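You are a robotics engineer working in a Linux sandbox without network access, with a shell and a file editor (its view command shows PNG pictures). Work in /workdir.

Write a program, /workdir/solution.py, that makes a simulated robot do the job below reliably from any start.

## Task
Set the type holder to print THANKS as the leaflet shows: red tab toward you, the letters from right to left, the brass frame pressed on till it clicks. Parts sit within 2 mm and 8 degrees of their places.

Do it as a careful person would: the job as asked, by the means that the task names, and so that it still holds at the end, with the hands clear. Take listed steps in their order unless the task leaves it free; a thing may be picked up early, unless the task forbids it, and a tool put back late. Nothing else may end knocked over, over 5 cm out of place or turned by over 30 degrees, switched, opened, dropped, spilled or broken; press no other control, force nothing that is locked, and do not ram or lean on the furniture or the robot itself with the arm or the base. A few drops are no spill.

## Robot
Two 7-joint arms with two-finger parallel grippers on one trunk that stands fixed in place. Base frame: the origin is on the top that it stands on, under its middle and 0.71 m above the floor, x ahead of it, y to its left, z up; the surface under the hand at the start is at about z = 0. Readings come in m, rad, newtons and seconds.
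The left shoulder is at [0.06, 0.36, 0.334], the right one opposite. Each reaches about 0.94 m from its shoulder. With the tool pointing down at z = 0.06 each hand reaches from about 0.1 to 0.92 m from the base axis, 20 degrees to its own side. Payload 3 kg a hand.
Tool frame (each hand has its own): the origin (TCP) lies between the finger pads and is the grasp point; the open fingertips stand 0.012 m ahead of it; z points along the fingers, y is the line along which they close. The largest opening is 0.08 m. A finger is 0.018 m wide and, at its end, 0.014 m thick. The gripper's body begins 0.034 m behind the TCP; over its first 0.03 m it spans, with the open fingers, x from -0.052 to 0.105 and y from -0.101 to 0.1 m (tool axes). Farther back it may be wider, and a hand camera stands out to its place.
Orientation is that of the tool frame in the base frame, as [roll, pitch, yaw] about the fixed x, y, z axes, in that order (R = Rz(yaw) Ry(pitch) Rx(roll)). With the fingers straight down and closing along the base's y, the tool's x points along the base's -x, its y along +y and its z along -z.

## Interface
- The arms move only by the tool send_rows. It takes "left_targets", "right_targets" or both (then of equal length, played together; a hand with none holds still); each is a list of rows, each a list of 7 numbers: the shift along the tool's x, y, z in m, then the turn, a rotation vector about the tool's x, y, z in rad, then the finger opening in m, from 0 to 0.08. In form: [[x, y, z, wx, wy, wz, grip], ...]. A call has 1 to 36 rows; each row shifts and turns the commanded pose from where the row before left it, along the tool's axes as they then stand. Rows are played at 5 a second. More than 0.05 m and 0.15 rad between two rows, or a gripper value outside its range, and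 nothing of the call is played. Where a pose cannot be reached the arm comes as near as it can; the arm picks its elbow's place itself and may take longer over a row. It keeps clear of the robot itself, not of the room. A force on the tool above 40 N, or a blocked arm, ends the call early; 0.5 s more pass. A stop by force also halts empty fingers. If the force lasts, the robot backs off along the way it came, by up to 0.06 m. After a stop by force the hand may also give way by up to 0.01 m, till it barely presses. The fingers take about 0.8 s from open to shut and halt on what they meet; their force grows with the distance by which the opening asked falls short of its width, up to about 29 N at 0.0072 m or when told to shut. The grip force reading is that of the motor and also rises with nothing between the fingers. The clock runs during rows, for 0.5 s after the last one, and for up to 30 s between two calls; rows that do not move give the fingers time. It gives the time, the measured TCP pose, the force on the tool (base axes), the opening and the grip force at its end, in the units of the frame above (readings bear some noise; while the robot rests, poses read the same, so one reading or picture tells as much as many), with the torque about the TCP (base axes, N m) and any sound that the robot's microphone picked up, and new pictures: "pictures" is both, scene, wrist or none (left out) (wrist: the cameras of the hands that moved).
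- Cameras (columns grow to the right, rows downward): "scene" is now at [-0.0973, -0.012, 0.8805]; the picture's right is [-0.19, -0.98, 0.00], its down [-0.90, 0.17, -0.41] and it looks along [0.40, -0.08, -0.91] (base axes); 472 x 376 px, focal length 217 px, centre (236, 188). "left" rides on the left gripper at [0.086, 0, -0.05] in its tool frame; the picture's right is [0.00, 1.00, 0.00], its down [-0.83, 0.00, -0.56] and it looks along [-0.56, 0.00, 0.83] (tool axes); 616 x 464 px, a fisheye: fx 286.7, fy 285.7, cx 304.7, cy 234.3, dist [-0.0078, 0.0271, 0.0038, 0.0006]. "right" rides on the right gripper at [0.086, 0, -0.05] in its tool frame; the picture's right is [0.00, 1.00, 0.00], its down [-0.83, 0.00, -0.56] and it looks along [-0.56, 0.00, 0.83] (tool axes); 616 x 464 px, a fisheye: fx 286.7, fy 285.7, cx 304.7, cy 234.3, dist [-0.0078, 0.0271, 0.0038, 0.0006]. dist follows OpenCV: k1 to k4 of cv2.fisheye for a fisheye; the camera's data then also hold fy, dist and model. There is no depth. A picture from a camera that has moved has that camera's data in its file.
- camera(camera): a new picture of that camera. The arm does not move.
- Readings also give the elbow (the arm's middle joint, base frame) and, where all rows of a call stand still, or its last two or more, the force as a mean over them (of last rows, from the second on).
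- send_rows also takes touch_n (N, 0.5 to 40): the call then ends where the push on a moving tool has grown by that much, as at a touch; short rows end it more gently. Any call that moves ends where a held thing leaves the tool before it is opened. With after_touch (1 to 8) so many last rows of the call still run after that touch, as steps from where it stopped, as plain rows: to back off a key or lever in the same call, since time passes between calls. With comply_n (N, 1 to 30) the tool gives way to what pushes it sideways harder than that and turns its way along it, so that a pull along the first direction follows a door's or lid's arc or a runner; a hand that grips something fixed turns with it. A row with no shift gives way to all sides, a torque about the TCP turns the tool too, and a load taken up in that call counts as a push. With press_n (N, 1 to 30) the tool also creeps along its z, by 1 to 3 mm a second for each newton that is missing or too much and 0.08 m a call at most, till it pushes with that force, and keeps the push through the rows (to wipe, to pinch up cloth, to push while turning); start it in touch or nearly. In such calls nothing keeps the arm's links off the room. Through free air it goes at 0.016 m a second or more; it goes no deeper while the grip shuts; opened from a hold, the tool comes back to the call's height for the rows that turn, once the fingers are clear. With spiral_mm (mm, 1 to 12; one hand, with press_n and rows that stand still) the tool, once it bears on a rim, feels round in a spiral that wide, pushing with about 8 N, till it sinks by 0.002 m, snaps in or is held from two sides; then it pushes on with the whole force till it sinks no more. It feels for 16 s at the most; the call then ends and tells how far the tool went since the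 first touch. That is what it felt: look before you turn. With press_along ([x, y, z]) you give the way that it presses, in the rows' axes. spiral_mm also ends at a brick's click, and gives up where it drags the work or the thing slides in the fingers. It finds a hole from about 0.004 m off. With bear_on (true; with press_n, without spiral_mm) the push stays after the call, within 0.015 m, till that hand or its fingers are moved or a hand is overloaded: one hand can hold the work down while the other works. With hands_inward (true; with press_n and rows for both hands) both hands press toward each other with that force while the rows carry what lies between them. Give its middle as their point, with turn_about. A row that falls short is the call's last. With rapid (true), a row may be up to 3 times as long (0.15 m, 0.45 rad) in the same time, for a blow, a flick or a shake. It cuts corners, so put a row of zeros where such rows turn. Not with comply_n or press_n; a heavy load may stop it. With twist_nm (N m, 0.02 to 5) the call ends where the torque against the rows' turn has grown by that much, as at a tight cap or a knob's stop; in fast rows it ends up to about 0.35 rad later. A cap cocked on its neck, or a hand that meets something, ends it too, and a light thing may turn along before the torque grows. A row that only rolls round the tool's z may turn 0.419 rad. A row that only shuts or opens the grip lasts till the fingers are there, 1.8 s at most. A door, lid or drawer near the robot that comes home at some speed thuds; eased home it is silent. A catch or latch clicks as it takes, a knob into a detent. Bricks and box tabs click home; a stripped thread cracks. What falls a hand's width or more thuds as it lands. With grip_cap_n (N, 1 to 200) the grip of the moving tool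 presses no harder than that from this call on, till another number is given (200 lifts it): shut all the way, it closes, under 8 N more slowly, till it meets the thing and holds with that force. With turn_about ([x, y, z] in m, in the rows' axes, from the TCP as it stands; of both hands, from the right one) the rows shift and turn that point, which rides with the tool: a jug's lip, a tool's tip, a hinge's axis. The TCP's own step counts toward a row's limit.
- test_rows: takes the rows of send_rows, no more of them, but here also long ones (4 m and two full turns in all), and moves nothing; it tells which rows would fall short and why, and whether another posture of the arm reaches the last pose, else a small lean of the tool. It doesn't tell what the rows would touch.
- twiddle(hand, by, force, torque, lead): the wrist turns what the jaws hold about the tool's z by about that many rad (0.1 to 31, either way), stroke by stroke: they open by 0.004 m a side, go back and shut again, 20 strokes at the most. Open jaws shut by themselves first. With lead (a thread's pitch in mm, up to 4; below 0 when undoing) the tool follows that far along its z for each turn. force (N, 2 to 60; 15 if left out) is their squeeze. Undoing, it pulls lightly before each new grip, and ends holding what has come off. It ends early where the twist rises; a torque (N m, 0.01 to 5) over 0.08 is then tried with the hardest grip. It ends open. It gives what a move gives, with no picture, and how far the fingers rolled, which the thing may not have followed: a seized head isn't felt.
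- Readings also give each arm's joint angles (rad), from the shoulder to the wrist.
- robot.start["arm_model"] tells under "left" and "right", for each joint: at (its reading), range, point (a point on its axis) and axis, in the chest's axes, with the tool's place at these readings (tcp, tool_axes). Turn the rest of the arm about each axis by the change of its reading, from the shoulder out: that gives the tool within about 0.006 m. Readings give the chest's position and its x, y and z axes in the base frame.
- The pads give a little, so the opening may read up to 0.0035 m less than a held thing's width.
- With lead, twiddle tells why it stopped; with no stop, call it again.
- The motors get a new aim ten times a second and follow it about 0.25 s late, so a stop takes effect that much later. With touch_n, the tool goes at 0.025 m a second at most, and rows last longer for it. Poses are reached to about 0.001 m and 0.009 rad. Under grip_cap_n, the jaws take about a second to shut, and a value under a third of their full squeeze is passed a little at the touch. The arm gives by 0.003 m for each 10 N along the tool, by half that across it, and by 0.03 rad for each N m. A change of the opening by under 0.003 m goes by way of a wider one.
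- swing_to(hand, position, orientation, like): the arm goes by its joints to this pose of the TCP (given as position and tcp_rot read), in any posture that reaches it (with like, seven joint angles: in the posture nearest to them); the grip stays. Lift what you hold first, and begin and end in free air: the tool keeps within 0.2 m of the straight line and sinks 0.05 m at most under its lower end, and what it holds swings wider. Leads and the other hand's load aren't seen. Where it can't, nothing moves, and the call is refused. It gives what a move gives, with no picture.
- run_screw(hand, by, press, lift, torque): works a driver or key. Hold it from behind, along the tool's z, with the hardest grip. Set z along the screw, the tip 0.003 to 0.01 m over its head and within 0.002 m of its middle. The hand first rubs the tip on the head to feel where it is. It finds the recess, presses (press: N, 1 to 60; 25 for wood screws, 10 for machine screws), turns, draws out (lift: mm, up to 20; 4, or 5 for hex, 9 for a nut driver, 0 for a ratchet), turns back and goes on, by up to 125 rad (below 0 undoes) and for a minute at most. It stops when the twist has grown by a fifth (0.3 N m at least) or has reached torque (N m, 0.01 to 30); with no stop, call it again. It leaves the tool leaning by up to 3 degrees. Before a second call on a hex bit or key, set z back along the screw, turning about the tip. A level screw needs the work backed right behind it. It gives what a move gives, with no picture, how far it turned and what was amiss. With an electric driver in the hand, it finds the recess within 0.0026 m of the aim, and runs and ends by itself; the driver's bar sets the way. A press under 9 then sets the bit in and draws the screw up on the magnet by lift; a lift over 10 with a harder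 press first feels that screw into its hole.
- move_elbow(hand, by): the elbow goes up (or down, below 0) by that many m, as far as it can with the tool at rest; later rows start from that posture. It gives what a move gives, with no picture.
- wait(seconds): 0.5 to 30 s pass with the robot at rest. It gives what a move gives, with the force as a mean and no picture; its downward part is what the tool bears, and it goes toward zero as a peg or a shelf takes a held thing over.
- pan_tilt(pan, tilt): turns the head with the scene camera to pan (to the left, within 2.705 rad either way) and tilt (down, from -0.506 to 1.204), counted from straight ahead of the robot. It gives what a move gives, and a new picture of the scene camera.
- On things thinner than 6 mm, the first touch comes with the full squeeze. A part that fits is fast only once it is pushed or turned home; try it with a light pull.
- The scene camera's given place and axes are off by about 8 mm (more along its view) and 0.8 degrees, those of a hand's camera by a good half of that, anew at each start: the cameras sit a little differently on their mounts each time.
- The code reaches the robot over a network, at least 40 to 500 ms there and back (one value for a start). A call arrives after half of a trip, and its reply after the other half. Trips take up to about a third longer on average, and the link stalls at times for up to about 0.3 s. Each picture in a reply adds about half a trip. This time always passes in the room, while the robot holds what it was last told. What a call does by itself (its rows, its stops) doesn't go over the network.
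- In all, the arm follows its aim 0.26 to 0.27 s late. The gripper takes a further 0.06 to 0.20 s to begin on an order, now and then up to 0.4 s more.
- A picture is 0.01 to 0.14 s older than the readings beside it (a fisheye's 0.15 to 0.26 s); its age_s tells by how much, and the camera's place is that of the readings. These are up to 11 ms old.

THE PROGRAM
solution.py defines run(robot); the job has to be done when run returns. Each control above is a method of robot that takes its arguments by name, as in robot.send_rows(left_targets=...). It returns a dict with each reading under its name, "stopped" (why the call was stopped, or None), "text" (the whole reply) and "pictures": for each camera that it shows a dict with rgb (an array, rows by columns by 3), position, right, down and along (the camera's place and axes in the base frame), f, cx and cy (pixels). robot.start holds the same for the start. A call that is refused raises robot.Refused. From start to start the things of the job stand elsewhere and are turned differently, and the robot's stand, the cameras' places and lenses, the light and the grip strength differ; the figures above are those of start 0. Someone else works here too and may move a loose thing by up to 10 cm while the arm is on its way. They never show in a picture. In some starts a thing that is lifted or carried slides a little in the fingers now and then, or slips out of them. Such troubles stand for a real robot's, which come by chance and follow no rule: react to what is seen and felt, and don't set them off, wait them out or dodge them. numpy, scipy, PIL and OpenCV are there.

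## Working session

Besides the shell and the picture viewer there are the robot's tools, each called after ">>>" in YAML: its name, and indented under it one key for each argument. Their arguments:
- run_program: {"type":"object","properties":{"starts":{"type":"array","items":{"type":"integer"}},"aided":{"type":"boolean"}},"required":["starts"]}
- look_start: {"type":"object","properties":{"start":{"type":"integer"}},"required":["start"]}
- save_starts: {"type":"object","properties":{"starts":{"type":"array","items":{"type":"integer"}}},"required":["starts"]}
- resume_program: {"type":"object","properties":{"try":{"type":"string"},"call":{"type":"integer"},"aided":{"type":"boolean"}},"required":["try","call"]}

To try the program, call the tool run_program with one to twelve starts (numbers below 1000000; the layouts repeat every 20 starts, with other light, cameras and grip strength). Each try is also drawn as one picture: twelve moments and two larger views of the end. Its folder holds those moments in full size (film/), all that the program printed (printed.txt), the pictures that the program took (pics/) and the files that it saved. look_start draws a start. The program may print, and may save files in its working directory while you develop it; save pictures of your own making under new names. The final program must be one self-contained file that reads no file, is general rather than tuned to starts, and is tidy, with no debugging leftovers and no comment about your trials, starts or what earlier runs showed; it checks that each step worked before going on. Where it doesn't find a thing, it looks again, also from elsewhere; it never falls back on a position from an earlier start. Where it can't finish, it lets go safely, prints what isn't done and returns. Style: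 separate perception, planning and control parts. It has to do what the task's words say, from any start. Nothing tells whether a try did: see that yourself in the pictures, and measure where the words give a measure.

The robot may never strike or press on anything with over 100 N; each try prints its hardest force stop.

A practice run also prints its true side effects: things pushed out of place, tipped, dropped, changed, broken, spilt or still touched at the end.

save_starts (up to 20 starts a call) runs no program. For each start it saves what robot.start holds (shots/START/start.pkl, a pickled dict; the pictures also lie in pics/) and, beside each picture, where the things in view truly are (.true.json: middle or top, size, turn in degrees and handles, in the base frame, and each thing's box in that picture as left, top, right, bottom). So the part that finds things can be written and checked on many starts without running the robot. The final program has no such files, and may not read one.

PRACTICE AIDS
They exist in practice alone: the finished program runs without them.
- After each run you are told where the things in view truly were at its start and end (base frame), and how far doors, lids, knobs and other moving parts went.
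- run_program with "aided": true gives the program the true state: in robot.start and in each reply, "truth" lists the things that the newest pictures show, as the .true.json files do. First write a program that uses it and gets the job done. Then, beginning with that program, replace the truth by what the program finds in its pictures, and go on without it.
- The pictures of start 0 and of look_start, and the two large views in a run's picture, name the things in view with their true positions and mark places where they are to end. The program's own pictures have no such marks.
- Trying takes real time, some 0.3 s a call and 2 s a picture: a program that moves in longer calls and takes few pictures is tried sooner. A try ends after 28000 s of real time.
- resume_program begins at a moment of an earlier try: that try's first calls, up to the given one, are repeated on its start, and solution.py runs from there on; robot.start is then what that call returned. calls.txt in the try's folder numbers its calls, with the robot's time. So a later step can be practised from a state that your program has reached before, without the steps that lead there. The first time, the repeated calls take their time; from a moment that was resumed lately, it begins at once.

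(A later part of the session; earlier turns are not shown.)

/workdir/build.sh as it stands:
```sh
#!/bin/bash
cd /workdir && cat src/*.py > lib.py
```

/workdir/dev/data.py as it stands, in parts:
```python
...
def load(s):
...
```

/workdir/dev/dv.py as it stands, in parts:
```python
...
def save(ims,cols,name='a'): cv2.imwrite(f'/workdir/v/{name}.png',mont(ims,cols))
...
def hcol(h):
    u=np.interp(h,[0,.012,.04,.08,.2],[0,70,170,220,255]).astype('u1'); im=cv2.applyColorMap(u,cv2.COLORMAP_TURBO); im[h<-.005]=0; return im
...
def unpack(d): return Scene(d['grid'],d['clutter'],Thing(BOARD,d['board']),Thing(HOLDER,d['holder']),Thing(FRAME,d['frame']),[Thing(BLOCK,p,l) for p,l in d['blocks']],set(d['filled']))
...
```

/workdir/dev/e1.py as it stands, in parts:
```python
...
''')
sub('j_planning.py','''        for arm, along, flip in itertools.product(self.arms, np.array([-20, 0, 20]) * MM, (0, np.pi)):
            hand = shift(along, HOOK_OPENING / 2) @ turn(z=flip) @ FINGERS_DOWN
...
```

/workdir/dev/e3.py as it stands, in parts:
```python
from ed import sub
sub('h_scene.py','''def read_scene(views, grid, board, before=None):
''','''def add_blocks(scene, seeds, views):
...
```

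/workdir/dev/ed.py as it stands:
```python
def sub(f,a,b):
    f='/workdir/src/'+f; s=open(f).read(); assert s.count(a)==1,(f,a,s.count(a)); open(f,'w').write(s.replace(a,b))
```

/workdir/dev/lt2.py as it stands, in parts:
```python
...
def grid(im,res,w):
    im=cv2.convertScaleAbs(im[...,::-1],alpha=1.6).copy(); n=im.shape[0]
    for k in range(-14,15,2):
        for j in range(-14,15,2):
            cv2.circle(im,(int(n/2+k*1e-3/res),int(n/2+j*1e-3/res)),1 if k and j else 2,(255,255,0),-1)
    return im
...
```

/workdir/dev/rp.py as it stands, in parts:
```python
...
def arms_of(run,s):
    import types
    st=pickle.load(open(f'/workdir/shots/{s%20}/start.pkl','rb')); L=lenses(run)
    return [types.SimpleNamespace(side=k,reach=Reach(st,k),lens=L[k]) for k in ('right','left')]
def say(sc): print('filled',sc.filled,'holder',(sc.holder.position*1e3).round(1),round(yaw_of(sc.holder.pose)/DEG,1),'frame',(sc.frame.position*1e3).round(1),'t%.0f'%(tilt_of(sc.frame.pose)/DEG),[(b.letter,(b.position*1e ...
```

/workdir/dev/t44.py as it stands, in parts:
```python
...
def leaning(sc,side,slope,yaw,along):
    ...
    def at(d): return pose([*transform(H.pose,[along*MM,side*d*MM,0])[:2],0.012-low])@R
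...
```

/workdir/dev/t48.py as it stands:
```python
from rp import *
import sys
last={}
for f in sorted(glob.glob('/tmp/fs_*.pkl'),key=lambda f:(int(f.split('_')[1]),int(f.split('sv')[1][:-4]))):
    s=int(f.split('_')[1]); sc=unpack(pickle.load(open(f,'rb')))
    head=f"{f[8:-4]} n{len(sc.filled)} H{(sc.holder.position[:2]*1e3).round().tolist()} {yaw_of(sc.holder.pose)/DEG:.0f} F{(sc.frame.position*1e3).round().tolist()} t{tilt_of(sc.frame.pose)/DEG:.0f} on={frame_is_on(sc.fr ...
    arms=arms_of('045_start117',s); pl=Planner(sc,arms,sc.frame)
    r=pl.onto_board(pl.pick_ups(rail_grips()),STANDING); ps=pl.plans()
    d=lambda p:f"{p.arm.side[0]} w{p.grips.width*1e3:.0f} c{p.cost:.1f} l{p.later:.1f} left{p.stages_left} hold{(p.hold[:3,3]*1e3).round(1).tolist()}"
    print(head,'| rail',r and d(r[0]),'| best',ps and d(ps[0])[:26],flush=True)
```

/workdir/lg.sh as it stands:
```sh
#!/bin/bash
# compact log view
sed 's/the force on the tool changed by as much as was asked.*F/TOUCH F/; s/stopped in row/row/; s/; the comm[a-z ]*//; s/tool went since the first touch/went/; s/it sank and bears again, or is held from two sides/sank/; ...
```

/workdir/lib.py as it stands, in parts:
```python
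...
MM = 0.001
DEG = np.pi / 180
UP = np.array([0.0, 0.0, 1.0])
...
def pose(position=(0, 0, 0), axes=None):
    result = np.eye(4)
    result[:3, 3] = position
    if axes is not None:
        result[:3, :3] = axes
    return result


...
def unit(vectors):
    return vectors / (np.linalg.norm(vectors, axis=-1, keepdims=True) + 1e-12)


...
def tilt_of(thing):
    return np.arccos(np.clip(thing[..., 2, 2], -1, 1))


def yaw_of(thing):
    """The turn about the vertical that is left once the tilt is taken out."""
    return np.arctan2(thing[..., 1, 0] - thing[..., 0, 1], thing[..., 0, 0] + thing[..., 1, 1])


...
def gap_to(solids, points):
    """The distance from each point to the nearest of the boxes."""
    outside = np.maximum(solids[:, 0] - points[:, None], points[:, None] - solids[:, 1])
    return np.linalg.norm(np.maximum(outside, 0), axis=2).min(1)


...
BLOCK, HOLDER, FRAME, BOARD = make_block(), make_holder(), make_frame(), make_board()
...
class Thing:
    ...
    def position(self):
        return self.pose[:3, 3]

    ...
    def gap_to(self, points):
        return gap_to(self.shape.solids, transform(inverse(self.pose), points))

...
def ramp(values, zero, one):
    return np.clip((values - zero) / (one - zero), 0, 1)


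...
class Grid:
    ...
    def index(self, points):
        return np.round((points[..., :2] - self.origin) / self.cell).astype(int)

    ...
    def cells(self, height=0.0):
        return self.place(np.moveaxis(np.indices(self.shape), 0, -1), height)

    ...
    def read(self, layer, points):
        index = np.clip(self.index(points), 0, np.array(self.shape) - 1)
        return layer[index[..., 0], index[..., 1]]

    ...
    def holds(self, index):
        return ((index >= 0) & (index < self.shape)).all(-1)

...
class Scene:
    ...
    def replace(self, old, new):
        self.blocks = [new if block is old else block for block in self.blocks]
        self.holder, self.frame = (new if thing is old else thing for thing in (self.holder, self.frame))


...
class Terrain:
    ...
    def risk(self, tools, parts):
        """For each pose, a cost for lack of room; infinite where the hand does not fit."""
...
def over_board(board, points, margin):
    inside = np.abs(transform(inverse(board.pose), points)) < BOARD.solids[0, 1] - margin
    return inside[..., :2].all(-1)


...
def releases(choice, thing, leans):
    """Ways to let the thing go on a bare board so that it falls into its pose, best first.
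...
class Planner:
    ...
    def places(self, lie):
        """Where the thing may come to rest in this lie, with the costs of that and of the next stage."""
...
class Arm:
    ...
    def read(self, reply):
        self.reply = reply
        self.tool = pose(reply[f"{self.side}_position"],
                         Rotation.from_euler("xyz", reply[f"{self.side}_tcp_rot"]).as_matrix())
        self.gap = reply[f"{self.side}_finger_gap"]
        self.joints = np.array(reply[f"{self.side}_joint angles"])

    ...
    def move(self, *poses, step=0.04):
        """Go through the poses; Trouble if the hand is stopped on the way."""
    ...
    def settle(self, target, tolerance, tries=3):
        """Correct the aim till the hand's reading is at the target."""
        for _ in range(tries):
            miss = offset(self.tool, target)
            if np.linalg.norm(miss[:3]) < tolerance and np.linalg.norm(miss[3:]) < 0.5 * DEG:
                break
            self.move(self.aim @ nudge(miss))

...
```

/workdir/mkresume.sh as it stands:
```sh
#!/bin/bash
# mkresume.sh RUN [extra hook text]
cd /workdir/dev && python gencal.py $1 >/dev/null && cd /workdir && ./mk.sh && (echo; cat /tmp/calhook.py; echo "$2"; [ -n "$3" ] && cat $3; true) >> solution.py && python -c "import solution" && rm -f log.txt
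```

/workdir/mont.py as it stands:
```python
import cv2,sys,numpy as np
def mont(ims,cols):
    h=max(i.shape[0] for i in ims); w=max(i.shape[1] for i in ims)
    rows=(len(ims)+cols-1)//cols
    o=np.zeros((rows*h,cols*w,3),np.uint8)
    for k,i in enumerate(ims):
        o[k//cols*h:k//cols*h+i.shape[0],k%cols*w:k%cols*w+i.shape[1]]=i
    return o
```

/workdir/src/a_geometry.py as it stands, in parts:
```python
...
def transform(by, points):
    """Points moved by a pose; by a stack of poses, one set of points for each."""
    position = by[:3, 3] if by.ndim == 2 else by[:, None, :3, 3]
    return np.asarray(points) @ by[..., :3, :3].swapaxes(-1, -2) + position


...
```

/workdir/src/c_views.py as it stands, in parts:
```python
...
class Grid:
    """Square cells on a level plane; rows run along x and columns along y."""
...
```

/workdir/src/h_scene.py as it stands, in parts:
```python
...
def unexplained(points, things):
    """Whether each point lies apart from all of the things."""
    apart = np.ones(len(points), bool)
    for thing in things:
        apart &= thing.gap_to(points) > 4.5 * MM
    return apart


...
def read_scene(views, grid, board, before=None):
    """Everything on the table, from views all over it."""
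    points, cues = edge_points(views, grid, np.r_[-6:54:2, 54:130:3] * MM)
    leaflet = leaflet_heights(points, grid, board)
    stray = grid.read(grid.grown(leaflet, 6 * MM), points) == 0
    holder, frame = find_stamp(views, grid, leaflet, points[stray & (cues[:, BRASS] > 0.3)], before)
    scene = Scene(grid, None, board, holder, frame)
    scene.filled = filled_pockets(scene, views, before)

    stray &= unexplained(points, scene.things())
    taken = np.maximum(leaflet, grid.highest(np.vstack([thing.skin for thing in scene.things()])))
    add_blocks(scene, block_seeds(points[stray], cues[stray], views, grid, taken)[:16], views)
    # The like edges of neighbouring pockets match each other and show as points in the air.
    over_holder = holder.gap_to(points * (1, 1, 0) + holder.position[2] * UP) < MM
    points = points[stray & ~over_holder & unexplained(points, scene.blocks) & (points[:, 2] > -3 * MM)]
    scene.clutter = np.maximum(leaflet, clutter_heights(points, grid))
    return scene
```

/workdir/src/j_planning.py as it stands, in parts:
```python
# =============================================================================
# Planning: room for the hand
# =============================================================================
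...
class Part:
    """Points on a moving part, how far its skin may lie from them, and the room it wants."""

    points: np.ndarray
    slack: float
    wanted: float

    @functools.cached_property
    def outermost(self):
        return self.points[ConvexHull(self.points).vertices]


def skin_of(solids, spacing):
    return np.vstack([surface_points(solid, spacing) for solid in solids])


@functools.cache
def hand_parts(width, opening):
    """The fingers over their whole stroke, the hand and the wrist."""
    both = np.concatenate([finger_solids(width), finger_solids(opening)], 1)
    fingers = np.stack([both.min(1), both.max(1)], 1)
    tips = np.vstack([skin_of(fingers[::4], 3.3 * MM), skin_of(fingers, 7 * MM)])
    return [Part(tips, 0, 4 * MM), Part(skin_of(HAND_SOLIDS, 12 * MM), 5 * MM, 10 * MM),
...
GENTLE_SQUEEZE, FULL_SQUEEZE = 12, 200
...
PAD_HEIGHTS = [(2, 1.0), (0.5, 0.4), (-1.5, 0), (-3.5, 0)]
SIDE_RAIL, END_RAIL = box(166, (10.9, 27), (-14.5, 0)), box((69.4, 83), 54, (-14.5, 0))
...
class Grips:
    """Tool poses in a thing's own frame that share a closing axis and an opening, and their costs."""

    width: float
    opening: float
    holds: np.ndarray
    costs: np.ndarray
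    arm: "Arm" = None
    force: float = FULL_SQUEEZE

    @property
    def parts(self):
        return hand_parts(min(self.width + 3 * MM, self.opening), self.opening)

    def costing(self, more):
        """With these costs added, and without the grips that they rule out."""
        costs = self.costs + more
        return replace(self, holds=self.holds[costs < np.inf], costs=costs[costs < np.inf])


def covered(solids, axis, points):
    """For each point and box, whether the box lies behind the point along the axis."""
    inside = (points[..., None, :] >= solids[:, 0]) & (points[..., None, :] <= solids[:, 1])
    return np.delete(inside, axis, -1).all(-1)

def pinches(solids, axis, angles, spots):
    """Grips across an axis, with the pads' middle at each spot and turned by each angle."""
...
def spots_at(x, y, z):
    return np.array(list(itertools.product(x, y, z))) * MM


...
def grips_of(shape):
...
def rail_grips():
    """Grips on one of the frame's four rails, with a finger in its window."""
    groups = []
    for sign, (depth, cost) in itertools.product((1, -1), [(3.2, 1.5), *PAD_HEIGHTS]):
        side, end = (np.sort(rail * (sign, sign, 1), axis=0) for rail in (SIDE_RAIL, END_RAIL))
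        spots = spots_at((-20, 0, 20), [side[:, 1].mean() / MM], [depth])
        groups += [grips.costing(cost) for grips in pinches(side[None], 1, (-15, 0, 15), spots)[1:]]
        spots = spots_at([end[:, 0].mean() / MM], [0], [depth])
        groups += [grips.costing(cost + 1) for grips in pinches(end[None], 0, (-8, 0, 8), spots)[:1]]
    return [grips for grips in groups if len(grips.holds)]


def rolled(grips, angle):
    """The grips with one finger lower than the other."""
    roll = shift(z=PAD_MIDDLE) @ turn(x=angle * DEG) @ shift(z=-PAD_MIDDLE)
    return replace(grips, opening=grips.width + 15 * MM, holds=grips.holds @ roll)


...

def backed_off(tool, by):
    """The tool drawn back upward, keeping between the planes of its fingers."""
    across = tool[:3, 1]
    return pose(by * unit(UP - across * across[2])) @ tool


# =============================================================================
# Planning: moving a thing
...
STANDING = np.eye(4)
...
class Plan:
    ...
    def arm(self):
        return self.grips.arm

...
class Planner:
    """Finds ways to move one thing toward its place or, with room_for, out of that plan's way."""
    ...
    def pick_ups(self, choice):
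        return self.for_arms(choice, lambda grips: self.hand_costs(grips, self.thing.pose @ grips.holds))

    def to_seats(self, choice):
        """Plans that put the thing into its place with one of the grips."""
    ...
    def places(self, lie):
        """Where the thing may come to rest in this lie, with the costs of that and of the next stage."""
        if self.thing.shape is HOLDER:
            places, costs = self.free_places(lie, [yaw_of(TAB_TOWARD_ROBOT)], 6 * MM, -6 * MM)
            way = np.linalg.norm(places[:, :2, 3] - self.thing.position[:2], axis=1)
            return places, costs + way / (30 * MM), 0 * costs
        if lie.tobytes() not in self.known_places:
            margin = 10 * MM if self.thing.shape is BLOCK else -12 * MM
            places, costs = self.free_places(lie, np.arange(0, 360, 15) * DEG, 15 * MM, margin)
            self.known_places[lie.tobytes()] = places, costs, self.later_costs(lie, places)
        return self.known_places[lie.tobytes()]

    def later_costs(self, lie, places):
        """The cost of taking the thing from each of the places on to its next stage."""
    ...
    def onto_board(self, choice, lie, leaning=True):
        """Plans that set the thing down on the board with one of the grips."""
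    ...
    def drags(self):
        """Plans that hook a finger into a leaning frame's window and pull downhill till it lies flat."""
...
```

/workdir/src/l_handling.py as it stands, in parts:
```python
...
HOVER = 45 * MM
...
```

```bash
cd /workdir; ./lg.sh 051_start0 220; cat dev/pm.py; ls runs/051_start0/pics | grep png | tr '\n' ' '
```

```text
[28 698s] SCENE filled {0,1,2,3,4,5} holder [230.6,-51.8,34.0] -86.4 frame [201.1,-53.7,41.8] t47 E@313,-17,24t0 L@380,-72,24t0
[32 718s] PLAN frame None tilt47 left c4.9 w14/26 y-176p39>y-180p-8 lean0 rest0 at [146.2,-13.6] later 0.8
[33 719s]   v1 again frame 0.89 [-0.9,-0.5,0.5] [0.1,-0.1,-0.1] truth brass fr [-0.5,0.5,0] tilt 46
[36 723s]   >> row 6 (left hand): TOUCH F [[0.5,-0.4,0.6]]
[36 723s] TROUBLE the fingers met something beside the frame
[64 778s] SCENE filled {0,1,2,3,4,5} holder [230.7,-51.8,34.0] -86.5 frame [201.7,-53.7,41.9] t47 E@313,-17,24t0 L@379,-72,24t0
[68 793s] PLAN frame None tilt47 left c4.9 w14/26 y-176p39>y-180p-8 lean0 rest0 at [152.6,-103.5] later 0.8
[69 795s]   v2 again frame 0.98 [-0.6,-0.7,0.8] [-0.2,-0.4,0.4] truth brass fr [-1.3,0.1,0.1] tilt 46
[72 798s]   >> row 6 (left hand): TOUCH F [[0.3,-0.2,-0.8]]
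[72 798s] TROUBLE the fingers met something beside the frame
[100 852s] SCENE filled {0,1,2,3,4,5} holder [230.7,-52.0,34.0] -86.4 frame [202.3,-53.6,42.1] t47 E@313,-17,24t0 L@380,-72,24t0
[100 852s] TROUBLE there is no way to take the frame
[100 852s] END real 182 s
import cv2,sys,glob,numpy as np
sys.path.insert(0,'/workdir')
from mont import mont
run=sys.argv[1]; ims=[]; k=float(sys.argv[3]) if len(sys.argv)>3 else .75
for n in eval(sys.argv[2]):
    f=glob.glob(f'/workdir/runs/{run}/pics/{n:03d}_*.png')[0]
    im=cv2.convertScaleAbs(cv2.imread(f),alpha=1.3); cv2.putText(im,f.split('/')[-1][:-4],(5,25),0,.8,(255,255,255),2); ims.append(cv2.resize(im,None,fx=k,fy=k,interpolation=cv2.INTER_AREA))
cv2.imwrite('/workdir/v/a.png',mont(ims,3))
409_right.png 410_left.png 413_right.png 415_right.png 417_right.png 419_right.png 421_right.png 427_left.png 429_left.png 431_left.png 433_left.png 435_left.png 443_left.png 451_right.png 453_right.png 455_right.png 457_right.png 459_right.png 465_left.png 467_left.png 469_left.png 471_left.png 473_left.png 480_left.png 489_right.png 491_right.png 493_right.png 495_right.png 497_right.png 502_left.png 504_left.png 506_left.png 509_left.png 511_left.png 
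```

```bash
cd /workdir; export OMP_NUM_THREADS=1; grep -n "backed_off" src/*.py; cat > /tmp/e5.py <<'EOF'
import sys; sys.path.insert(0,'/workdir/dev')
from ed import sub
sub('j_planning.py','''    force: float = FULL_SQUEEZE

''','''    force: float = FULL_SQUEEZE
    through_window: bool = False

''')
sub('j_planning.py','''        return replace(self, holds=self.holds[costs < np.inf], costs=costs[costs < np.inf])
''','''        return replace(self, holds=self.holds[costs < np.inf], costs=costs[costs < np.inf])

    def backed_off(self, tool, by):
        """The tool drawn straight out of the window, else upward between the planes of its fingers."""
        across = tool[:3, 1]
        return pose(by * (-tool[:3, 2] if self.through_window else unit(UP - across * across[2]))) @ tool
''')
sub('j_planning.py','''def backed_off(tool, by):
    """The tool drawn back upward, keeping between the planes of its fingers."""
    across = tool[:3, 1]
    return pose(by * unit(UP - across * across[2])) @ tool


''','')
sub('j_planning.py','''        spots = spots_at((-20, 0, 20), [side[:, 1].mean() / MM], [depth])
        groups += [grips.costing(cost) for grips in pinches(side[None], 1, (-15, 0, 15), spots)[1:]]
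        spots = spots_at([end[:, 0].mean() / MM], [0], [depth])
        groups += [grips.costing(cost + 1) for grips in pinches(end[None], 0, (-8, 0, 8), spots)[:1]]
    return [grips for grips in groups if len(grips.holds)]
''','''        spots = spots_at((-20, 0, 20), [side[:, 1].mean() / MM], [depth])
        groups.append(pinches(side[None], 1, (-15, 0, 15), spots)[0].costing(cost))
        spots = spots_at([end[:, 0].mean() / MM], [0], [depth])
        groups.append(pinches(end[None], 0, [0], spots)[0].costing(cost + 1))
    return [replace(grips, opening=24 * MM, through_window=True) for grips in groups]
''')
s=open('/workdir/src/l_handling.py').read()
s=s.replace('backed_off(','self.grips.backed_off(')
s=s.replace('''        arm, plan, hover = self.arm, self.plan, self.grips.backed_off(self.plan.take, HOVER)
''','''        arm, plan = self.arm, self.plan
        hover = self.grips.backed_off(plan.take, HOVER)
''')
s=s.replace('''        arm.move(self.grips.backed_off(target, 28 * MM))
        arm.settle(self.grips.backed_off(target, 28 * MM), 1.2 * MM)
''','''        near = self.grips.backed_off(target, 28 * MM)
        arm.move(near)
        arm.settle(near, (0.5 if self.grips.through_window else 1.2) * MM)
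''')
open('/workdir/src/l_handling.py','w').write(s)
EOF
python /tmp/e5.py; ./mkresume.sh 050_start0 "MOST_SURVEYS=3"; cd dev; python t48.py | grep -v "on=True.*best . w54 c[01]" | cut -c1-130 | grep -E "^(0_sv3|1_|2_sv4|3_sv5|4_sv2|7_sv4|8_sv3|17_sv2)"
```

```text
src/j_planning.py:192:def backed_off(tool, by):
src/l_handling.py:27:            hover = backed_off(tool, HOVER)
src/l_handling.py:42:        arm, plan, hover = self.arm, self.plan, backed_off(self.plan.take, HOVER)
src/l_handling.py:61:        arm.move(backed_off(target, 28 * MM))
src/l_handling.py:62:        arm.settle(backed_off(target, 28 * MM), 1.2 * MM)
src/l_handling.py:87:        self.arm.move(backed_off(self.arm.aim, HOVER), step=0.02)
0_sv3 n6 H[230.0, -52.0] -86 F[201.0, -54.0, 42.0] t46 on=False | rail l w16 c4.9 l0.8 left1 hold[-20.0, 19.0, 5.5] | best l w16 c
1_sv2 n6 H[237.0, -63.0] -93 F[205.0, -62.0, 42.0] t47 on=False | rail l w16 c3.5 l0.7 left1 hold[20.0, -19.0, 4.0] | best l w16 c
1_sv3 n6 H[238.0, -63.0] -93 F[202.0, -61.0, 42.0] t46 on=False | rail [] | best []
2_sv4 n6 H[250.0, 60.0] -90 F[309.0, 61.0, 39.0] t32 on=False | rail [] | best []
3_sv5 n6 H[260.0, -93.0] -90 F[199.0, -96.0, 27.0] t0 on=False | rail l w16 c0.5 l0.5 left1 hold[20.0, 19.0, 2.0] | best l w16 c0.
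4_sv2 n6 H[253.0, -46.0] -91 F[200.0, -44.0, 30.0] t8 on=False | rail r w16 c1.8 l0.6 left1 hold[20.0, 19.0, 4.0] | best r w16 c1.
7_sv4 n6 H[249.0, 60.0] -90 F[216.0, 57.0, 41.0] t46 on=False | rail r w16 c3.5 l0.6 left1 hold[-20.0, 19.0, 4.0] | best r w16 c3.
8_sv3 n6 H[295.0, 5.0] -91 F[256.0, 6.0, 37.0] t25 on=False | rail r w14 c2.0 l0.5 left1 hold[-76.2, 0.0, 2.0] | best r w14 c2.0 l
17_sv2 n6 H[250.0, 58.0] -90 F[196.0, 55.0, 31.0] t8 on=False | rail r w16 c1.8 l0.6 left1 hold[-20.0, 19.0, 2.0] | best r w16 c1.
```

>>> resume_program:
  try: "050_start0"
  call: 363
  aided: true

```text
start 0: the program ran to its end; ended at 790 s after 75 calls; force stops 0; side effects: none; picture: runs/052_start0/film.png
truly, at the start (base frame, m): type holder middle [0.23, -0.052, 0.023], turned -86.0 degrees; letter t block middle [0.467, 0.093, 0.014], turned 44.0 degrees; letter h block middle [0.222, -0.178, 0.026], turned -130.0 degrees; letter a block middle [0.457, -0.025, 0.014], turned -88.0 degrees; letter n block middle [0.468, -0.08, 0.014], turned -73.0 degrees; letter k block middle [0.298, 0.109, 0.01], turned 99.0 degrees; letter s block middle [0.46, -0.132, 0.014], turned 100.0 degrees; brass frame middle [0.159, -0.057, 0.02], turned -86.0 degrees; stamp leaflet middle [0.637, 0.089, 0.133], turned -90.0 degrees; flask lid middle [0.717, -0.188, 0.147], turned -90.0 degrees; phone stand middle [0.402, -0.273, 0.037], turned -114.0 degrees; olive gel pen cap middle [0.4, 0.114, 0.004], turned 81.0 degrees; vacuum flask middle [0.717, -0.188, 0.073], turned -90.0 degrees; letter l block middle [0.38, -0.072, 0.026], turned -86.0 degrees; letter e block middle [0.313, -0.017, 0.026], turned -86.0 degrees; frosted gel pen cap middle [0.319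, 0.137, 0.004], turned -102.0 degrees
truly, at the end (base frame, m): type holder middle [0.226, -0.052, 0.023], turned -87.0 degrees; letter t block middle [0.235, -0.11, 0.036], turned -87.0 degrees; letter h block middle [0.234, -0.086, 0.036], turned -87.0 degrees; letter a block middle [0.232, -0.063, 0.036], turned -86.0 degrees; letter n block middle [0.231, -0.04, 0.036], turned -86.0 degrees; letter k block middle [0.229, -0.017, 0.036], turned -87.0 degrees; letter s block middle [0.227, 0.007, 0.036], turned 93.0 degrees; brass frame middle [0.231, -0.051, 0.03], turned -86.0 degrees; pen holder middle [0.427, 0.526, 0.051], turned -83.0 degrees; grey rollerball pen middle [0.284, 0.515, 0.005], turned -92.0 degrees; wooden pen tray middle [0.235, -0.6, 0.012], turned 0.0 degrees; aqua click pen middle [0.35, 0.456, 0.005], turned -104.0 degrees; thick black marker middle [0.282, 0.453, 0.008], turned -97.0 degrees; wiping cloth middle [0.475, -0.62, 0.001], its own corners [[0.376, -0.512, 0.001], [0.365, -0.705, 0.003], [0.561, -0.719, 0.004], [0.573, -0.525, 0.003]], 100% lying open; black brush pen middle [0.323, 0.434, 0.005], turned -98.0 degrees
Done: the holder is set for THANKS and the frame is on.
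```

```bash
cd /workdir; ./lg.sh 052_start0 220
```

```text
[28 699s] SCENE filled {0,1,2,3,4,5} holder [230.6,-51.8,34.0] -86.5 frame [201.0,-53.6,41.6] t47 E@312,-17,24t0 L@380,-72,24t0
[32 722s] PLAN frame None tilt47 left c5.0 w16/24 y-86p-0>y-90p0 lean0 rest0 at [146.3,-13.5] later 0.8
[33 723s]   v1 again frame 0.97 [-0.2,-0.3,0.4] [0.3,0.3,-0.1] truth brass fr [-0.4,-0.1,-0.2] tilt 46
[40 730s]   grip gap 16.0 of 16.1/24 F 28.1 [0.1,0.3,0.5] at [210.7,-73.2,59.7] hold [20.0,19.0,5.5] truth brass fr [-0.1,-0.2,0.1] tilt 46
[41 732s]   grip gap 16.0 of 16.1/24 F 27.7 [0,0,-2.4] at [210.5,-71.5,103.4] hold [20.0,19.0,5.5] truth brass fr [-0.3,0.5,0.7] tilt 46
[42 734s]   grip gap 16.0 of 16.1/24 F 28.3 [0.1,0.9,-2.6] at [166.2,-35.0,77.3] hold [20.0,19.0,5.5] truth brass fr [0.2,0.3,0.4] tilt 1
[44 738s]   >> row 14 (left hand): TOUCH F [[-0.2,0.3,-1.8]]
[47 742s]   v2 again frame 0.89 [3.6,-1.2,0] [0,0,-0.2] truth brass fr [-0.9,-0.2,-0.6] tilt 0
[54 761s] PLAN frame None tilt0 left c0.7 w54/66 y-90p-0>y-86p0 SEAT
[55 762s]   v3 again frame 0.90 [0.3,0.1,0] [0,0,-0.1] truth brass fr [-0.8,-0.4,-0.6] tilt 0
[61 768s]   grip gap 54.0 of 54.0/66 F 26.2 [-0.8,1.4,0] at [145.2,-15.9,27.8] hold [0,0,2.0] truth brass fr [0.2,0.6,-0.6] tilt 0
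[62 770s]   grip gap 54.0 of 54.0/66 F 26.7 [-0.8,0.9,-2.6] at [146.9,-16.4,72.5] hold [0,0,2.0] truth brass fr [-0.1,0.1,0.1] tilt 0
[64 772s]   grip gap 54.0 of 54.0/66 F 26.4 [-0.4,-0.3,-1.8] at [158.4,-56.4,79.4] hold [0,0,2.0] truth brass fr [0.5,0,0] tilt 0
[64 772s]   v4 held 0.83 [-0.5,-0.5,-0.2] [0.1,0.3,-0.1] gap 54.0 truth brass fr [0,-0.4,0.2] tilt 0
[64 772s]   v5 again holder 0.86 [-0.1,0.7,0] [0,0,-0.2] truth type hol [5.3,0.3,0] tilt 0
[70 780s]   >> the left went: [-0.0001,0.0001,-0.0008] | heard: snap | row 4 (left hand): sankF [[-0.3,0.3,-3.1]]
[70 780s]   pressed 14 {'spiral_mm': 3} [-0.8,-0.3,0.3] True
[73 784s]   v6 again frame 0.93 [0.1,-0.6,0] [0,0,0.4] truth brass fr [-0.3,-0.8,-0.5] tilt 0
[73 784s]   frame_is_on True [0.1,-0.6,0] [0,0,0.4]
[75 790s] END real 109 s
```

```bash
cd /workdir; export OMP_NUM_THREADS=1; python - <<'EOF'
s=open('/workdir/src/j_planning.py').read()
i=s.index('@functools.cache\ndef rail_grips'); j=s.index('def rolled(')
s=s[:i]+s[j:]
i=s.index('# =============================================================================\n# Planning: moving a thing')
s=s[:i]+'''@functools.cache
def rail_grips():
    """Grips on one of the frame's four rails, with a finger in its window."""
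    groups = []
    for sign, (height, cost) in itertools.product((1, -1), [(3.2, 1.5), *PAD_HEIGHTS]):
        side, end = (np.sort(rail * (sign, sign, 1), axis=0)[None] for rail in (SIDE_RAIL, END_RAIL))
        on_side = pinches(side, 1, (-15, 0, 15), spots_at(range(-50, 51, 25), [20 * sign], [height]))[0]
        on_side = on_side.costing(cost + np.abs(on_side.holds[:, 0, 3]) / (50 * MM))
        groups += [rolled(on_side, angle).costing((angle / 15) ** 2) for angle in (-15, -8, 0, 8, 15)]
        on_end = pinches(end, 0, (-8, 0, 8), spots_at([76 * sign], [0], [height]))[0]
        groups.append(on_end.costing(cost + 2))
    return [replace(grips, opening=24 * MM, through_window=True) for grips in groups]


'''+s[i:]
open('/workdir/src/j_planning.py','w').write(s)
EOF
./build.sh; cd dev; cat > t50.py <<'EOF'
from t44 import *
def d(p):
    a=np.degrees(np.arcsin(abs(p.hold[2,1])))
    return f"{p.arm.side[0]} w{p.grips.width*1e3:.0f} c{p.cost:.1f} l{p.later:.1f} roll{a:.0f} {(p.hold[:3,3]*1e3).round().tolist()}"
def show(name,sc,arms):
    pl=Planner(sc,arms,sc.frame); t=time.time(); r=pl.onto_board(pl.pick_ups(rail_grips()),STANDING); t=time.time()-t; dr=pl.drags()
    w=pl.to_seats(pl.pick_ups(grips_of(FRAME)))
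    print(name,'t%.0f'%(tilt_of(sc.frame.pose)/DEG),'| wide',w and round(w[0].cost,1),'| rail',r and d(r[0]),'| drag',dr and round(dr[0].cost,1),'%.1fs'%t,flush=True)
for n in '0_sv3 1_sv2 1_sv3 2_sv4 3_sv4 3_sv5 4_sv2 7_sv3 7_sv4 8_sv3 17_sv2'.split():
    show(n,unpack(pickle.load(open(f'/tmp/fs_{n}.pkl','rb'))),arms_of('045_start117',int(n.split('_')[0])))
show('117',unpack(base),arms)
for c in cases:
    if c[2]==5 or c[1] in (22,38): continue
    sc=unpack(base); P,_=leaning(sc,*c); sc.frame=Thing(FRAME,P)
    sc.blocks=[b for b in sc.blocks if sc.frame.gap_to(b.skin).min()>0]
    show(c,sc,arms)
EOF
time python t50.py
```

```text
0_sv3 t46 | wide [] | rail l w16 c3.9 l0.8 roll8 [0.0, 20.0, 4.0] | drag 2.7 0.5s
1_sv2 t47 | wide [] | rail l w16 c3.2 l0.7 roll8 [-0.0, -20.0, 4.0] | drag 1.8 0.5s
1_sv3 t46 | wide [] | rail [] | drag 2.7 0.5s
2_sv4 t32 | wide [] | rail l w14 c2.8 l0.6 roll0 [-76.0, -0.0, 2.0] | drag [] 0.6s
3_sv4 t33 | wide 2.3 | rail [] | drag [] 0.0s
3_sv5 t0 | wide [] | rail l w16 c0.6 l0.5 roll0 [0.0, 20.0, 2.0] | drag [] 0.7s
4_sv2 t8 | wide [] | rail l w16 c1.9 l0.6 roll0 [0.0, 20.0, 4.0] | drag [] 0.5s
7_sv3 t33 | wide 2.6 | rail [] | drag [] 0.0s
7_sv4 t46 | wide [] | rail r w16 c3.4 l0.6 roll8 [0.0, 20.0, 4.0] | drag 1.3 0.5s
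8_sv3 t25 | wide [] | rail l w14 c2.7 l0.5 roll0 [76.0, 0.0, 2.0] | drag 0.0 0.5s
17_sv2 t8 | wide [] | rail r w16 c1.9 l0.6 roll0 [0.0, 20.0, 4.0] | drag [] 0.5s
117 t46 | wide [] | rail [] | drag 3.3 0.4s
(-1, 15, 0, 0) t15 | wide [] | rail [] | drag 0.8 0.4s
(-1, 15, -8, -10) t15 | wide 2.4 | rail [] | drag 0.8 0.5s
(-1, 30, 0, 0) t30 | wide [] | rail [] | drag 1.5 0.4s
(-1, 30, -8, -10) t30 | wide [] | rail [] | drag 0.7 0.5s
(-1, 46, 0, 0) t46 | wide [] | rail [] | drag 2.0 0.5s
(-1, 46, -8, -10) t46 | wide [] | rail [] | drag 0.9 0.5s
(-1, 54, 0, 0) t54 | wide [] | rail [] | drag [] 0.4s
(-1, 54, -8, -10) t54 | wide [] | rail [] | drag 2.4 0.5s
(-1, 62, 0, 0) t62 | wide [] | rail [] | drag [] 0.0s
(-1, 62, -8, -10) t62 | wide [] | rail [] | drag 2.7 0.4s
(1, 15, 0, 0) t15 | wide [] | rail l w16 c2.1 l0.5 roll8 [0.0, -20.0, 4.0] | drag 0.4 0.6s
(1, 15, -8, -10) t15 | wide 2.2 | rail l w16 c2.1 l0.5 roll8 [0.0, -20.0, 4.0] | drag 0.4 0.6s
(1, 30, 0, 0) t30 | wide [] | rail [] | drag [] 0.5s
(1, 30, -8, -10) t30 | wide [] | rail r w16 c2.0 l0.5 roll0 [50.0, 20.0, 2.0] | drag 0.4 0.7s
(1, 46, 0, 0) t46 | wide [] | rail [] | drag [] 0.5s
(1, 46, -8, -10) t46 | wide [] | rail l w14 c3.2 l0.5 roll0 [76.0, 0.0, 2.0] | drag 0.4 0.6s
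(1, 54, 0, 0) t54 | wide [] | rail [] | drag [] 0.4s
(1, 54, -8, -10) t54 | wide [] | rail [] | drag [] 0.4s
(1, 62, 0, 0) t62 | wide [] | rail [] | drag [] 0.0s
(1, 62, -8, -10) t62 | wide [] | rail [] | drag [] 0.0s
real	1m8.865s
user	1m8.290s
sys	0m0.540s
```

```bash
cd /workdir/dev; export OMP_NUM_THREADS=1; cat > t51.py <<'EOF'
from t44 import *
for c in [(-1,15,0,0),(-1,30,0,0),None,(1,30,0,0)]:
    sc=unpack(base)
    if c: P,_=leaning(sc,*c); sc.frame=Thing(FRAME,P)
    sc.blocks=[b for b in sc.blocks if sc.frame.gap_to(b.skin).min()>0]
    pl=Planner(sc,arms,sc.frame); ch=pl.pick_ups(rail_grips()); print(c,len(ch),sum(len(g.holds) for g in ch))
    R=releases(ch,sc.frame.at(STANDING),[0]); places,costs,later=pl.places(STANDING); print(len(R),len(places),[( (p[:2,3]*1e3).round().tolist(),round(yaw_of(p)/DEG),l.round(1)) for p,l in zip(places,later)][:12])
    for cost,g,h,t in R[:6]:
        goals=places.copy(); T=goals@h
        print('  ',g.arm.side,round(cost,1),(h[:3,3]*1e3).round(),'reach',g.arm.reach.cost(T).min().round(1),'risk',pl.terrain.risk(T,g.parts).min().round(1))
print(sc.board.pose.round(3))
EOF
python t51.py
```

```text
(-1, 15, 0, 0) 41 274
24 0 []Traceback (most recent call last):
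  File "/workdir/dev/t51.py", line 10, in <module>
    print('  ',g.arm.side,round(cost,1),(h[:3,3]*1e3).round(),'reach',g.arm.reach.cost(T).min().round(1),'risk',pl.terrain.risk(T,g.parts).min().round(1))
                                                                      ~~~~~~~~~~~~~~~~~~~~~~~^^
    return umr_minimum(a, axis, None, out, keepdims, initial, where)
ValueError: zero-size array to reduction operation minimum which has no identity
```

```bash
cd /workdir/dev; export OMP_NUM_THREADS=1; cat > t51.py <<'EOF'
from t44 import *
ims=[]
for d in (base,pickle.load(open('/tmp/fs_1_sv3.pkl','rb'))):
    sc=unpack(d); pl=Planner(sc,arms,sc.frame)
    h=pl.terrain.heights; im=cv2.resize(hcol(np.where(h>0,h,-1))[::-1,::-1],None,fx=1.4,fy=1.4,interpolation=0); ims.append(im[:520])
    print(sc.board.pose.round(3),sc.clutter[sc.board.gap_to(sc.grid.cells()+0.012*UP)<.03].max())
save([cv2.resize(i,(690,520)) for i in ims],2)
EOF
python t51.py
```

```text
Traceback (most recent call last):
  File "/workdir/dev/t51.py", line 6, in <module>
    print(sc.board.pose.round(3),sc.clutter[sc.board.gap_to(sc.grid.cells()+0.012*UP)<.03].max())
                                 ~~~~~~~~~~^^^^^^^^^^^^^^^^^^^^^^^^^^^^^^^^^^^^^^^^^^^^^^^
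IndexError: boolean index did not match indexed array along axis 1; size of axis is 495 but size of corresponding boolean axis is 3
```

View /workdir/v/a.png

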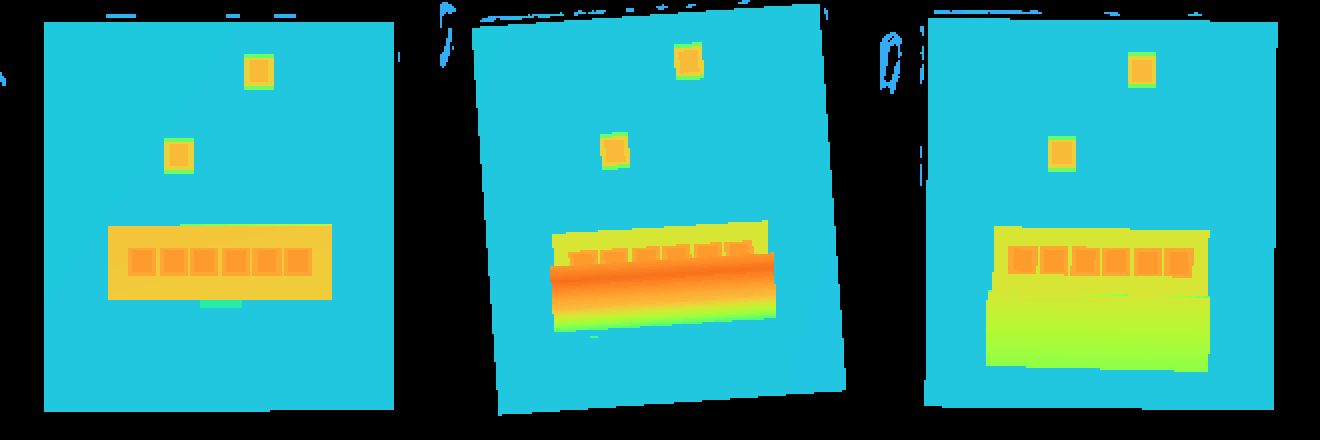

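```bash
cd /workdir/dev; export OMP_NUM_THREADS=1; cat > t51.py <<'EOF'
from t44 import *
ims=[]
for d in (base,pickle.load(open('/tmp/fs_1_sv3.pkl','rb'))):
    sc=unpack(d); pl=Planner(sc,arms,sc.frame)
    h=pl.terrain.heights; im=cv2.resize(hcol(np.where(h>0,h,-1))[::-1,::-1],None,fx=1.4,fy=1.4,interpolation=0); ims.append(im)
    print(sc.board.pose.round(3), len(pl.places(STANDING)[0]), sc.frame.at(STANDING).bottom)
save([cv2.resize(i,(690,540)) for i in ims],2)
EOF
python t51.py && echo saved
```

```text
[[-0.    -1.    -0.     0.285]
 [ 1.    -0.    -0.     0.06 ]
 [ 0.    -0.     1.     0.012]
 [ 0.     0.     0.     1.   ]] 0 -0.0145
[[ 0.048 -0.999 -0.     0.273]
 [ 0.999  0.048 -0.    -0.065]
 [ 0.    -0.     1.     0.012]
 [ 0.     0.     0.     1.   ]] 0 -0.0145
saved
```

View /workdir/v/a.png

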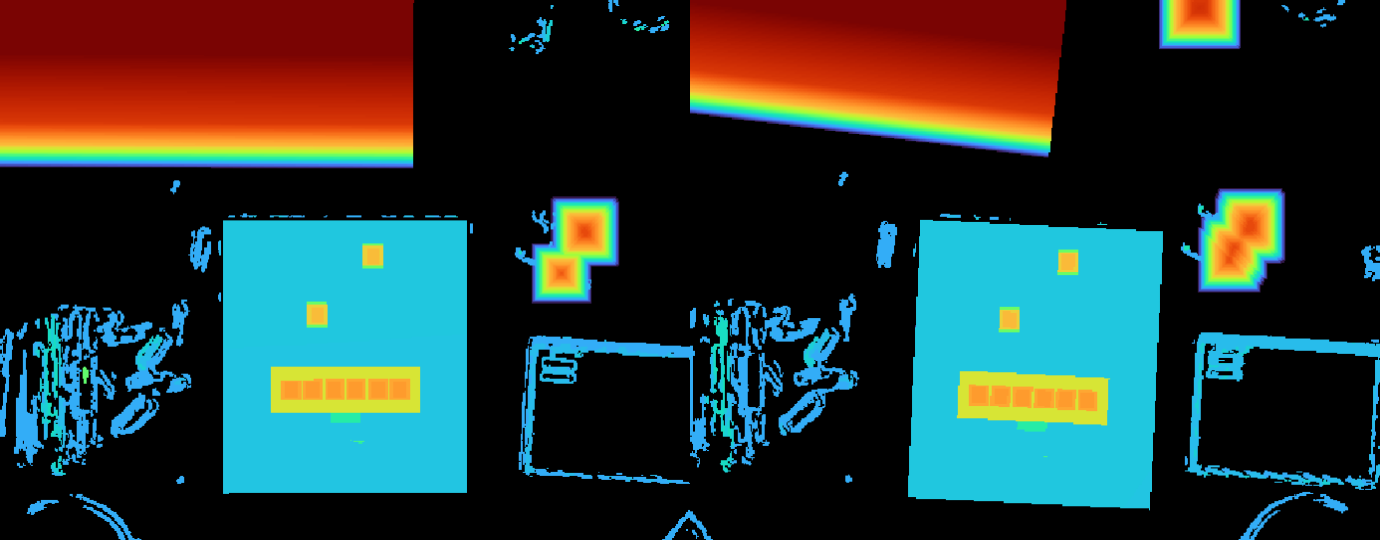

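```bash
cd /workdir/dev; export OMP_NUM_THREADS=1; cat > t52.py <<'EOF'
from t44 import *
for d in (base,pickle.load(open('/tmp/fs_1_sv3.pkl','rb'))):
    sc=unpack(d); C=sc.grid.cells(); m=(sc.clutter>0.0125)&over_board(sc.board,C,0)
    print((C[m][:,:2]*1e3).round().tolist(),(sc.clutter[m]*1e3).round(1))
    P=np.c_[C[m][:,:2],sc.clutter[m]]; print('gap to frame',(sc.frame.gap_to(P)*1e3).round(1))
    sc.clutter=np.where(m,0,sc.clutter); pl=Planner(sc,arms,sc.frame); print(len(pl.places(STANDING)[0]))
    b=sc.board; spots = transform(b.pose, Grid((0, 0), BOARD.solids[0, 1, :2], .015).cells().reshape(-1, 3)); print(np.unique(spots[:,0].round(3))[:5])
EOF
python t52.py; grep -n "class Grid" -A40 ../src/a_geometry.py ../src/c_views.py | cut -d- -f3- | head -50
```

```text
[[193.0, 42.0], [193.0, 43.0], [193.0, 45.0], [194.0, 40.0], [194.0, 42.0], [194.0, 43.0], [194.0, 45.0], [194.0, 46.0], [194.0, 48.0], [194.0, 49.0], [194.0, 51.0], [196.0, 54.0]] [19. 19. 19. 21. 21. 21. 21. 21. 21. 21. 21. 21.]
gap to frame [8.2 8.4 8.5 6.1 6.3 6.4 6.6 6.8 6.9 7.1 7.2 6. ]
32
[0.135 0.15  0.165 0.18  0.195]
[[176.0, -77.0], [176.0, -75.0], [176.0, -74.0]] [21. 21. 21.]
gap to frame [6.3 6.4 6.4]
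30
[0.116 0.117 0.118 0.119 0.12 ]
../src/c_views.py:118:class Grid:
    """Square cells on a level plane; rows run along x and columns along y."""

    KNOT = 7

    def __init__(self, middle, half_size, cell):
        self.cell = cell
        self.shape = tuple(2 * np.round(np.broadcast_to(half_size, 2) / cell).astype(int) + 1)
        self.origin = np.array(middle[:2]) - (np.array(self.shape) - 1) / 2 * cell

    def index(self, points):
        return np.round((points[..., :2] - self.origin) / self.cell).astype(int)

    def place(self, index, height=0.0):
        level = self.origin + np.asarray(index) * self.cell
        return np.concatenate([level, np.zeros_like(level[..., :1]) + height], -1)

    def cells(self, height=0.0):
        return self.place(np.moveaxis(np.indices(self.shape), 0, -1), height)

    def highest(self, points):
        """The height of the highest of the points in each cell."""
        heights, index = np.zeros(self.shape, np.float32), self.index(points)
        inside = self.holds(index)
        np.maximum.at(heights, tuple(index[inside].T), points[inside, 2])
        return heights

    def read(self, layer, points):
        index = np.clip(self.index(points), 0, np.array(self.shape) - 1)
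        return layer[index[..., 0], index[..., 1]]

    def grown(self, layer, radius):
        size = 2 * int(round(radius / self.cell)) + 1
        shape = cv2.MORPH_RECT if size <= 3 else cv2.MORPH_ELLIPSE
        return cv2.dilate(layer, cv2.getStructuringElement(shape, (size, size)))

    def holds(self, index):
        return ((index >= 0) & (index < self.shape)).all(-1)

    def knots(self, height):
        counts = np.array(self.shape) // self.KNOT + 2
```

```bash
cd /workdir; export OMP_NUM_THREADS=1; cat > /tmp/e6.py <<'EOF'
import sys; sys.path.insert(0,'/workdir/dev')
from ed import sub
sub('h_scene.py','''    # The like edges of neighbouring pockets match each other and show as points in the air.
    over_holder = holder.gap_to(points * (1, 1, 0) + holder.position[2] * UP) < MM
    points = points[stray & ~over_holder & unexplained(points, scene.blocks) & (points[:, 2] > -3 * MM)]
''','''    # The like edges of the pockets, and those of the frame, match each other and show as points in the air.
    over_holder = holder.gap_to(points * (1, 1, 0) + holder.position[2] * UP) < MM
    stray &= ~over_holder & (frame.gap_to(points) > 10 * MM)
    points = points[stray & unexplained(points, scene.blocks) & (points[:, 2] > -3 * MM)]
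''')
sub('j_planning.py','''            self.known_places[lie.tobytes()] = places, costs, self.later_costs(lie, places)
''','''            if self.thing.shape is FRAME:
                # What the frame lies on has not been seen.
                costs += ramp(self.thing.gap_to(places[:, :3, 3]), 35 * MM, 0)
            self.known_places[lie.tobytes()] = places, costs, self.later_costs(lie, places)
''')
EOF
python /tmp/e6.py; ./build.sh; cd dev; cat > t53.py <<'EOF'
from rp import *
for f in glob.glob('/tmp/fs_*.pkl')+['/tmp/scs.pkl']:
    D=pickle.load(open(f,'rb'))
    for d in (D if isinstance(D,list) else [D]):
        sc=unpack(d); C=sc.grid.cells(); C[...,2]=sc.clutter-0.001
        d['clutter']=np.where(sc.frame.gap_to(C.reshape(-1,3)).reshape(sc.grid.shape)<0.010,0,sc.clutter)
    pickle.dump(D,open(f,'wb'))
say(unpack(pickle.load(open('/tmp/fs_2_sv4.pkl','rb'))))
EOF
python t53.py; sed -i 's/{(p.hold\[:3,3\]\*1e3).round().tolist()}/{(p.hold[:3,3]*1e3).round().tolist()} to {(p.rest[:2,3]*1e3).round().tolist()}/' t50.py; python t50.py
```

```text
filled {0, 1, 2, 3, 4, 5} holder [250.2  59.6  34. ] -90.0 frame [308.6  61.3  39.1] t32 [('L', [393.0, 30.0, 24.0])]
0_sv3 t46 | wide [] | rail r w16 c3.9 l0.8 roll8 [0.0, 20.0, 4.0] to [146.0, -13.0] | drag 2.2 0.9s
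1_sv2 t47 | wide [] | rail l w16 c3.2 l0.7 roll8 [-0.0, -20.0, 4.0] to [152.0, -89.0] | drag 1.8 0.8s
1_sv3 t46 | wide [] | rail l w16 c2.9 l0.7 roll0 [0.0, -20.0, 2.0] to [151.0, -89.0] | drag 1.4 0.7s
2_sv4 t32 | wide [] | rail l w14 c2.8 l0.6 roll0 [-76.0, -0.0, 2.0] to [165.0, 15.0] | drag [] 0.8s
3_sv4 t33 | wide 2.3 | rail [] | drag [] 0.0s
3_sv5 t0 | wide [] | rail l w16 c0.6 l0.5 roll0 [0.0, 20.0, 2.0] to [299.0, 65.0] | drag [] 0.8s
4_sv2 t8 | wide [] | rail l w16 c2.7 l0.6 roll0 [0.0, 20.0, 4.0] to [169.0, 0.0] | drag [] 0.6s
7_sv3 t33 | wide 2.6 | rail [] | drag [] 0.0s
7_sv4 t46 | wide [] | rail r w16 c3.4 l0.6 roll8 [0.0, 20.0, 4.0] to [165.0, 14.0] | drag 1.3 0.5s
8_sv3 t25 | wide [] | rail l w14 c3.1 l0.5 roll0 [76.0, 0.0, 2.0] to [209.0, -38.0] | drag 0.0 0.5s
17_sv2 t8 | wide [] | rail r w16 c2.7 l0.6 roll0 [0.0, 20.0, 4.0] to [164.0, 15.0] | drag [] 0.5s
117 t46 | wide [] | rail r w16 c3.7 l0.6 roll8 [0.0, -20.0, 4.0] to [165.0, 30.0] | drag 2.3 0.5s
(-1, 15, 0, 0) t15 | wide [] | rail r w16 c3.9 l0.6 roll0 [0.0, -20.0, 6.0] to [165.0, 15.0] | drag 0.3 0.6s
(-1, 15, -8, -10) t15 | wide 2.4 | rail r w16 c3.7 l0.6 roll0 [0.0, 20.0, 6.0] to [165.0, 15.0] | drag 0.3 0.7s
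(-1, 30, 0, 0) t30 | wide [] | rail l w14 c3.8 l0.6 roll0 [76.0, 0.0, 2.0] to [165.0, 15.0] | drag 0.3 0.6s
(-1, 30, -8, -10) t30 | wide [] | rail r w16 c3.2 l0.7 roll0 [25.0, 20.0, 4.0] to [165.0, 105.0] | drag 0.3 0.6s
(-1, 46, 0, 0) t46 | wide [] | rail r w16 c3.1 l0.6 roll0 [0.0, 20.0, 2.0] to [165.0, 15.0] | drag 0.8 0.6s
(-1, 46, -8, -10) t46 | wide [] | rail r w16 c3.2 l0.6 roll0 [0.0, 20.0, 2.0] to [165.0, 90.0] | drag 0.4 0.6s
(-1, 54, 0, 0) t54 | wide [] | rail r w16 c6.8 l0.7 roll15 [0.0, 21.0, 7.0] to [165.0, 105.0] | drag [] 0.4s
(-1, 54, -8, -10) t54 | wide [] | rail l w14 c4.6 l0.6 roll0 [76.0, 0.0, 2.0] to [165.0, 30.0] | drag 1.9 0.5s
(-1, 62, 0, 0) t62 | wide [] | rail [] | drag [] 0.0s
(-1, 62, -8, -10) t62 | wide [] | rail l w14 c5.0 l0.6 roll0 [76.0, 0.0, 2.0] to [165.0, 30.0] | drag 2.2 0.5s
(1, 15, 0, 0) t15 | wide [] | rail l w16 c2.2 l0.5 roll8 [0.0, -20.0, 4.0] to [360.0, 105.0] | drag 0.4 0.8s
(1, 15, -8, -10) t15 | wide 2.2 | rail l w16 c2.2 l0.6 roll8 [0.0, -20.0, 4.0] to [165.0, 15.0] | drag 0.4 0.7s
(1, 30, 0, 0) t30 | wide [] | rail r w14 c3.1 l0.6 roll0 [-76.0, 0.0, 2.0] to [165.0, 15.0] | drag [] 0.5s
(1, 30, -8, -10) t30 | wide [] | rail r w16 c2.2 l0.5 roll0 [50.0, 20.0, 2.0] to [360.0, 90.0] | drag 0.4 0.9s
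(1, 46, 0, 0) t46 | wide [] | rail l w16 c3.1 l0.6 roll8 [25.0, 20.0, 4.0] to [165.0, 15.0] | drag [] 0.5s
(1, 46, -8, -10) t46 | wide [] | rail l w14 c3.2 l0.5 roll0 [76.0, 0.0, 2.0] to [360.0, 90.0] | drag 0.4 0.6s
(1, 54, 0, 0) t54 | wide [] | rail l w16 c5.8 l0.6 roll15 [0.0, 21.0, 7.0] to [165.0, 15.0] | drag [] 0.4s
(1, 54, -8, -10) t54 | wide [] | rail r w16 c5.7 l0.6 roll15 [50.0, 21.0, 7.0] to [165.0, 15.0] | drag [] 0.5s
(1, 62, 0, 0) t62 | wide [] | rail [] | drag [] 0.0s
(1, 62, -8, -10) t62 | wide [] | rail [] | drag [] 0.0s
```

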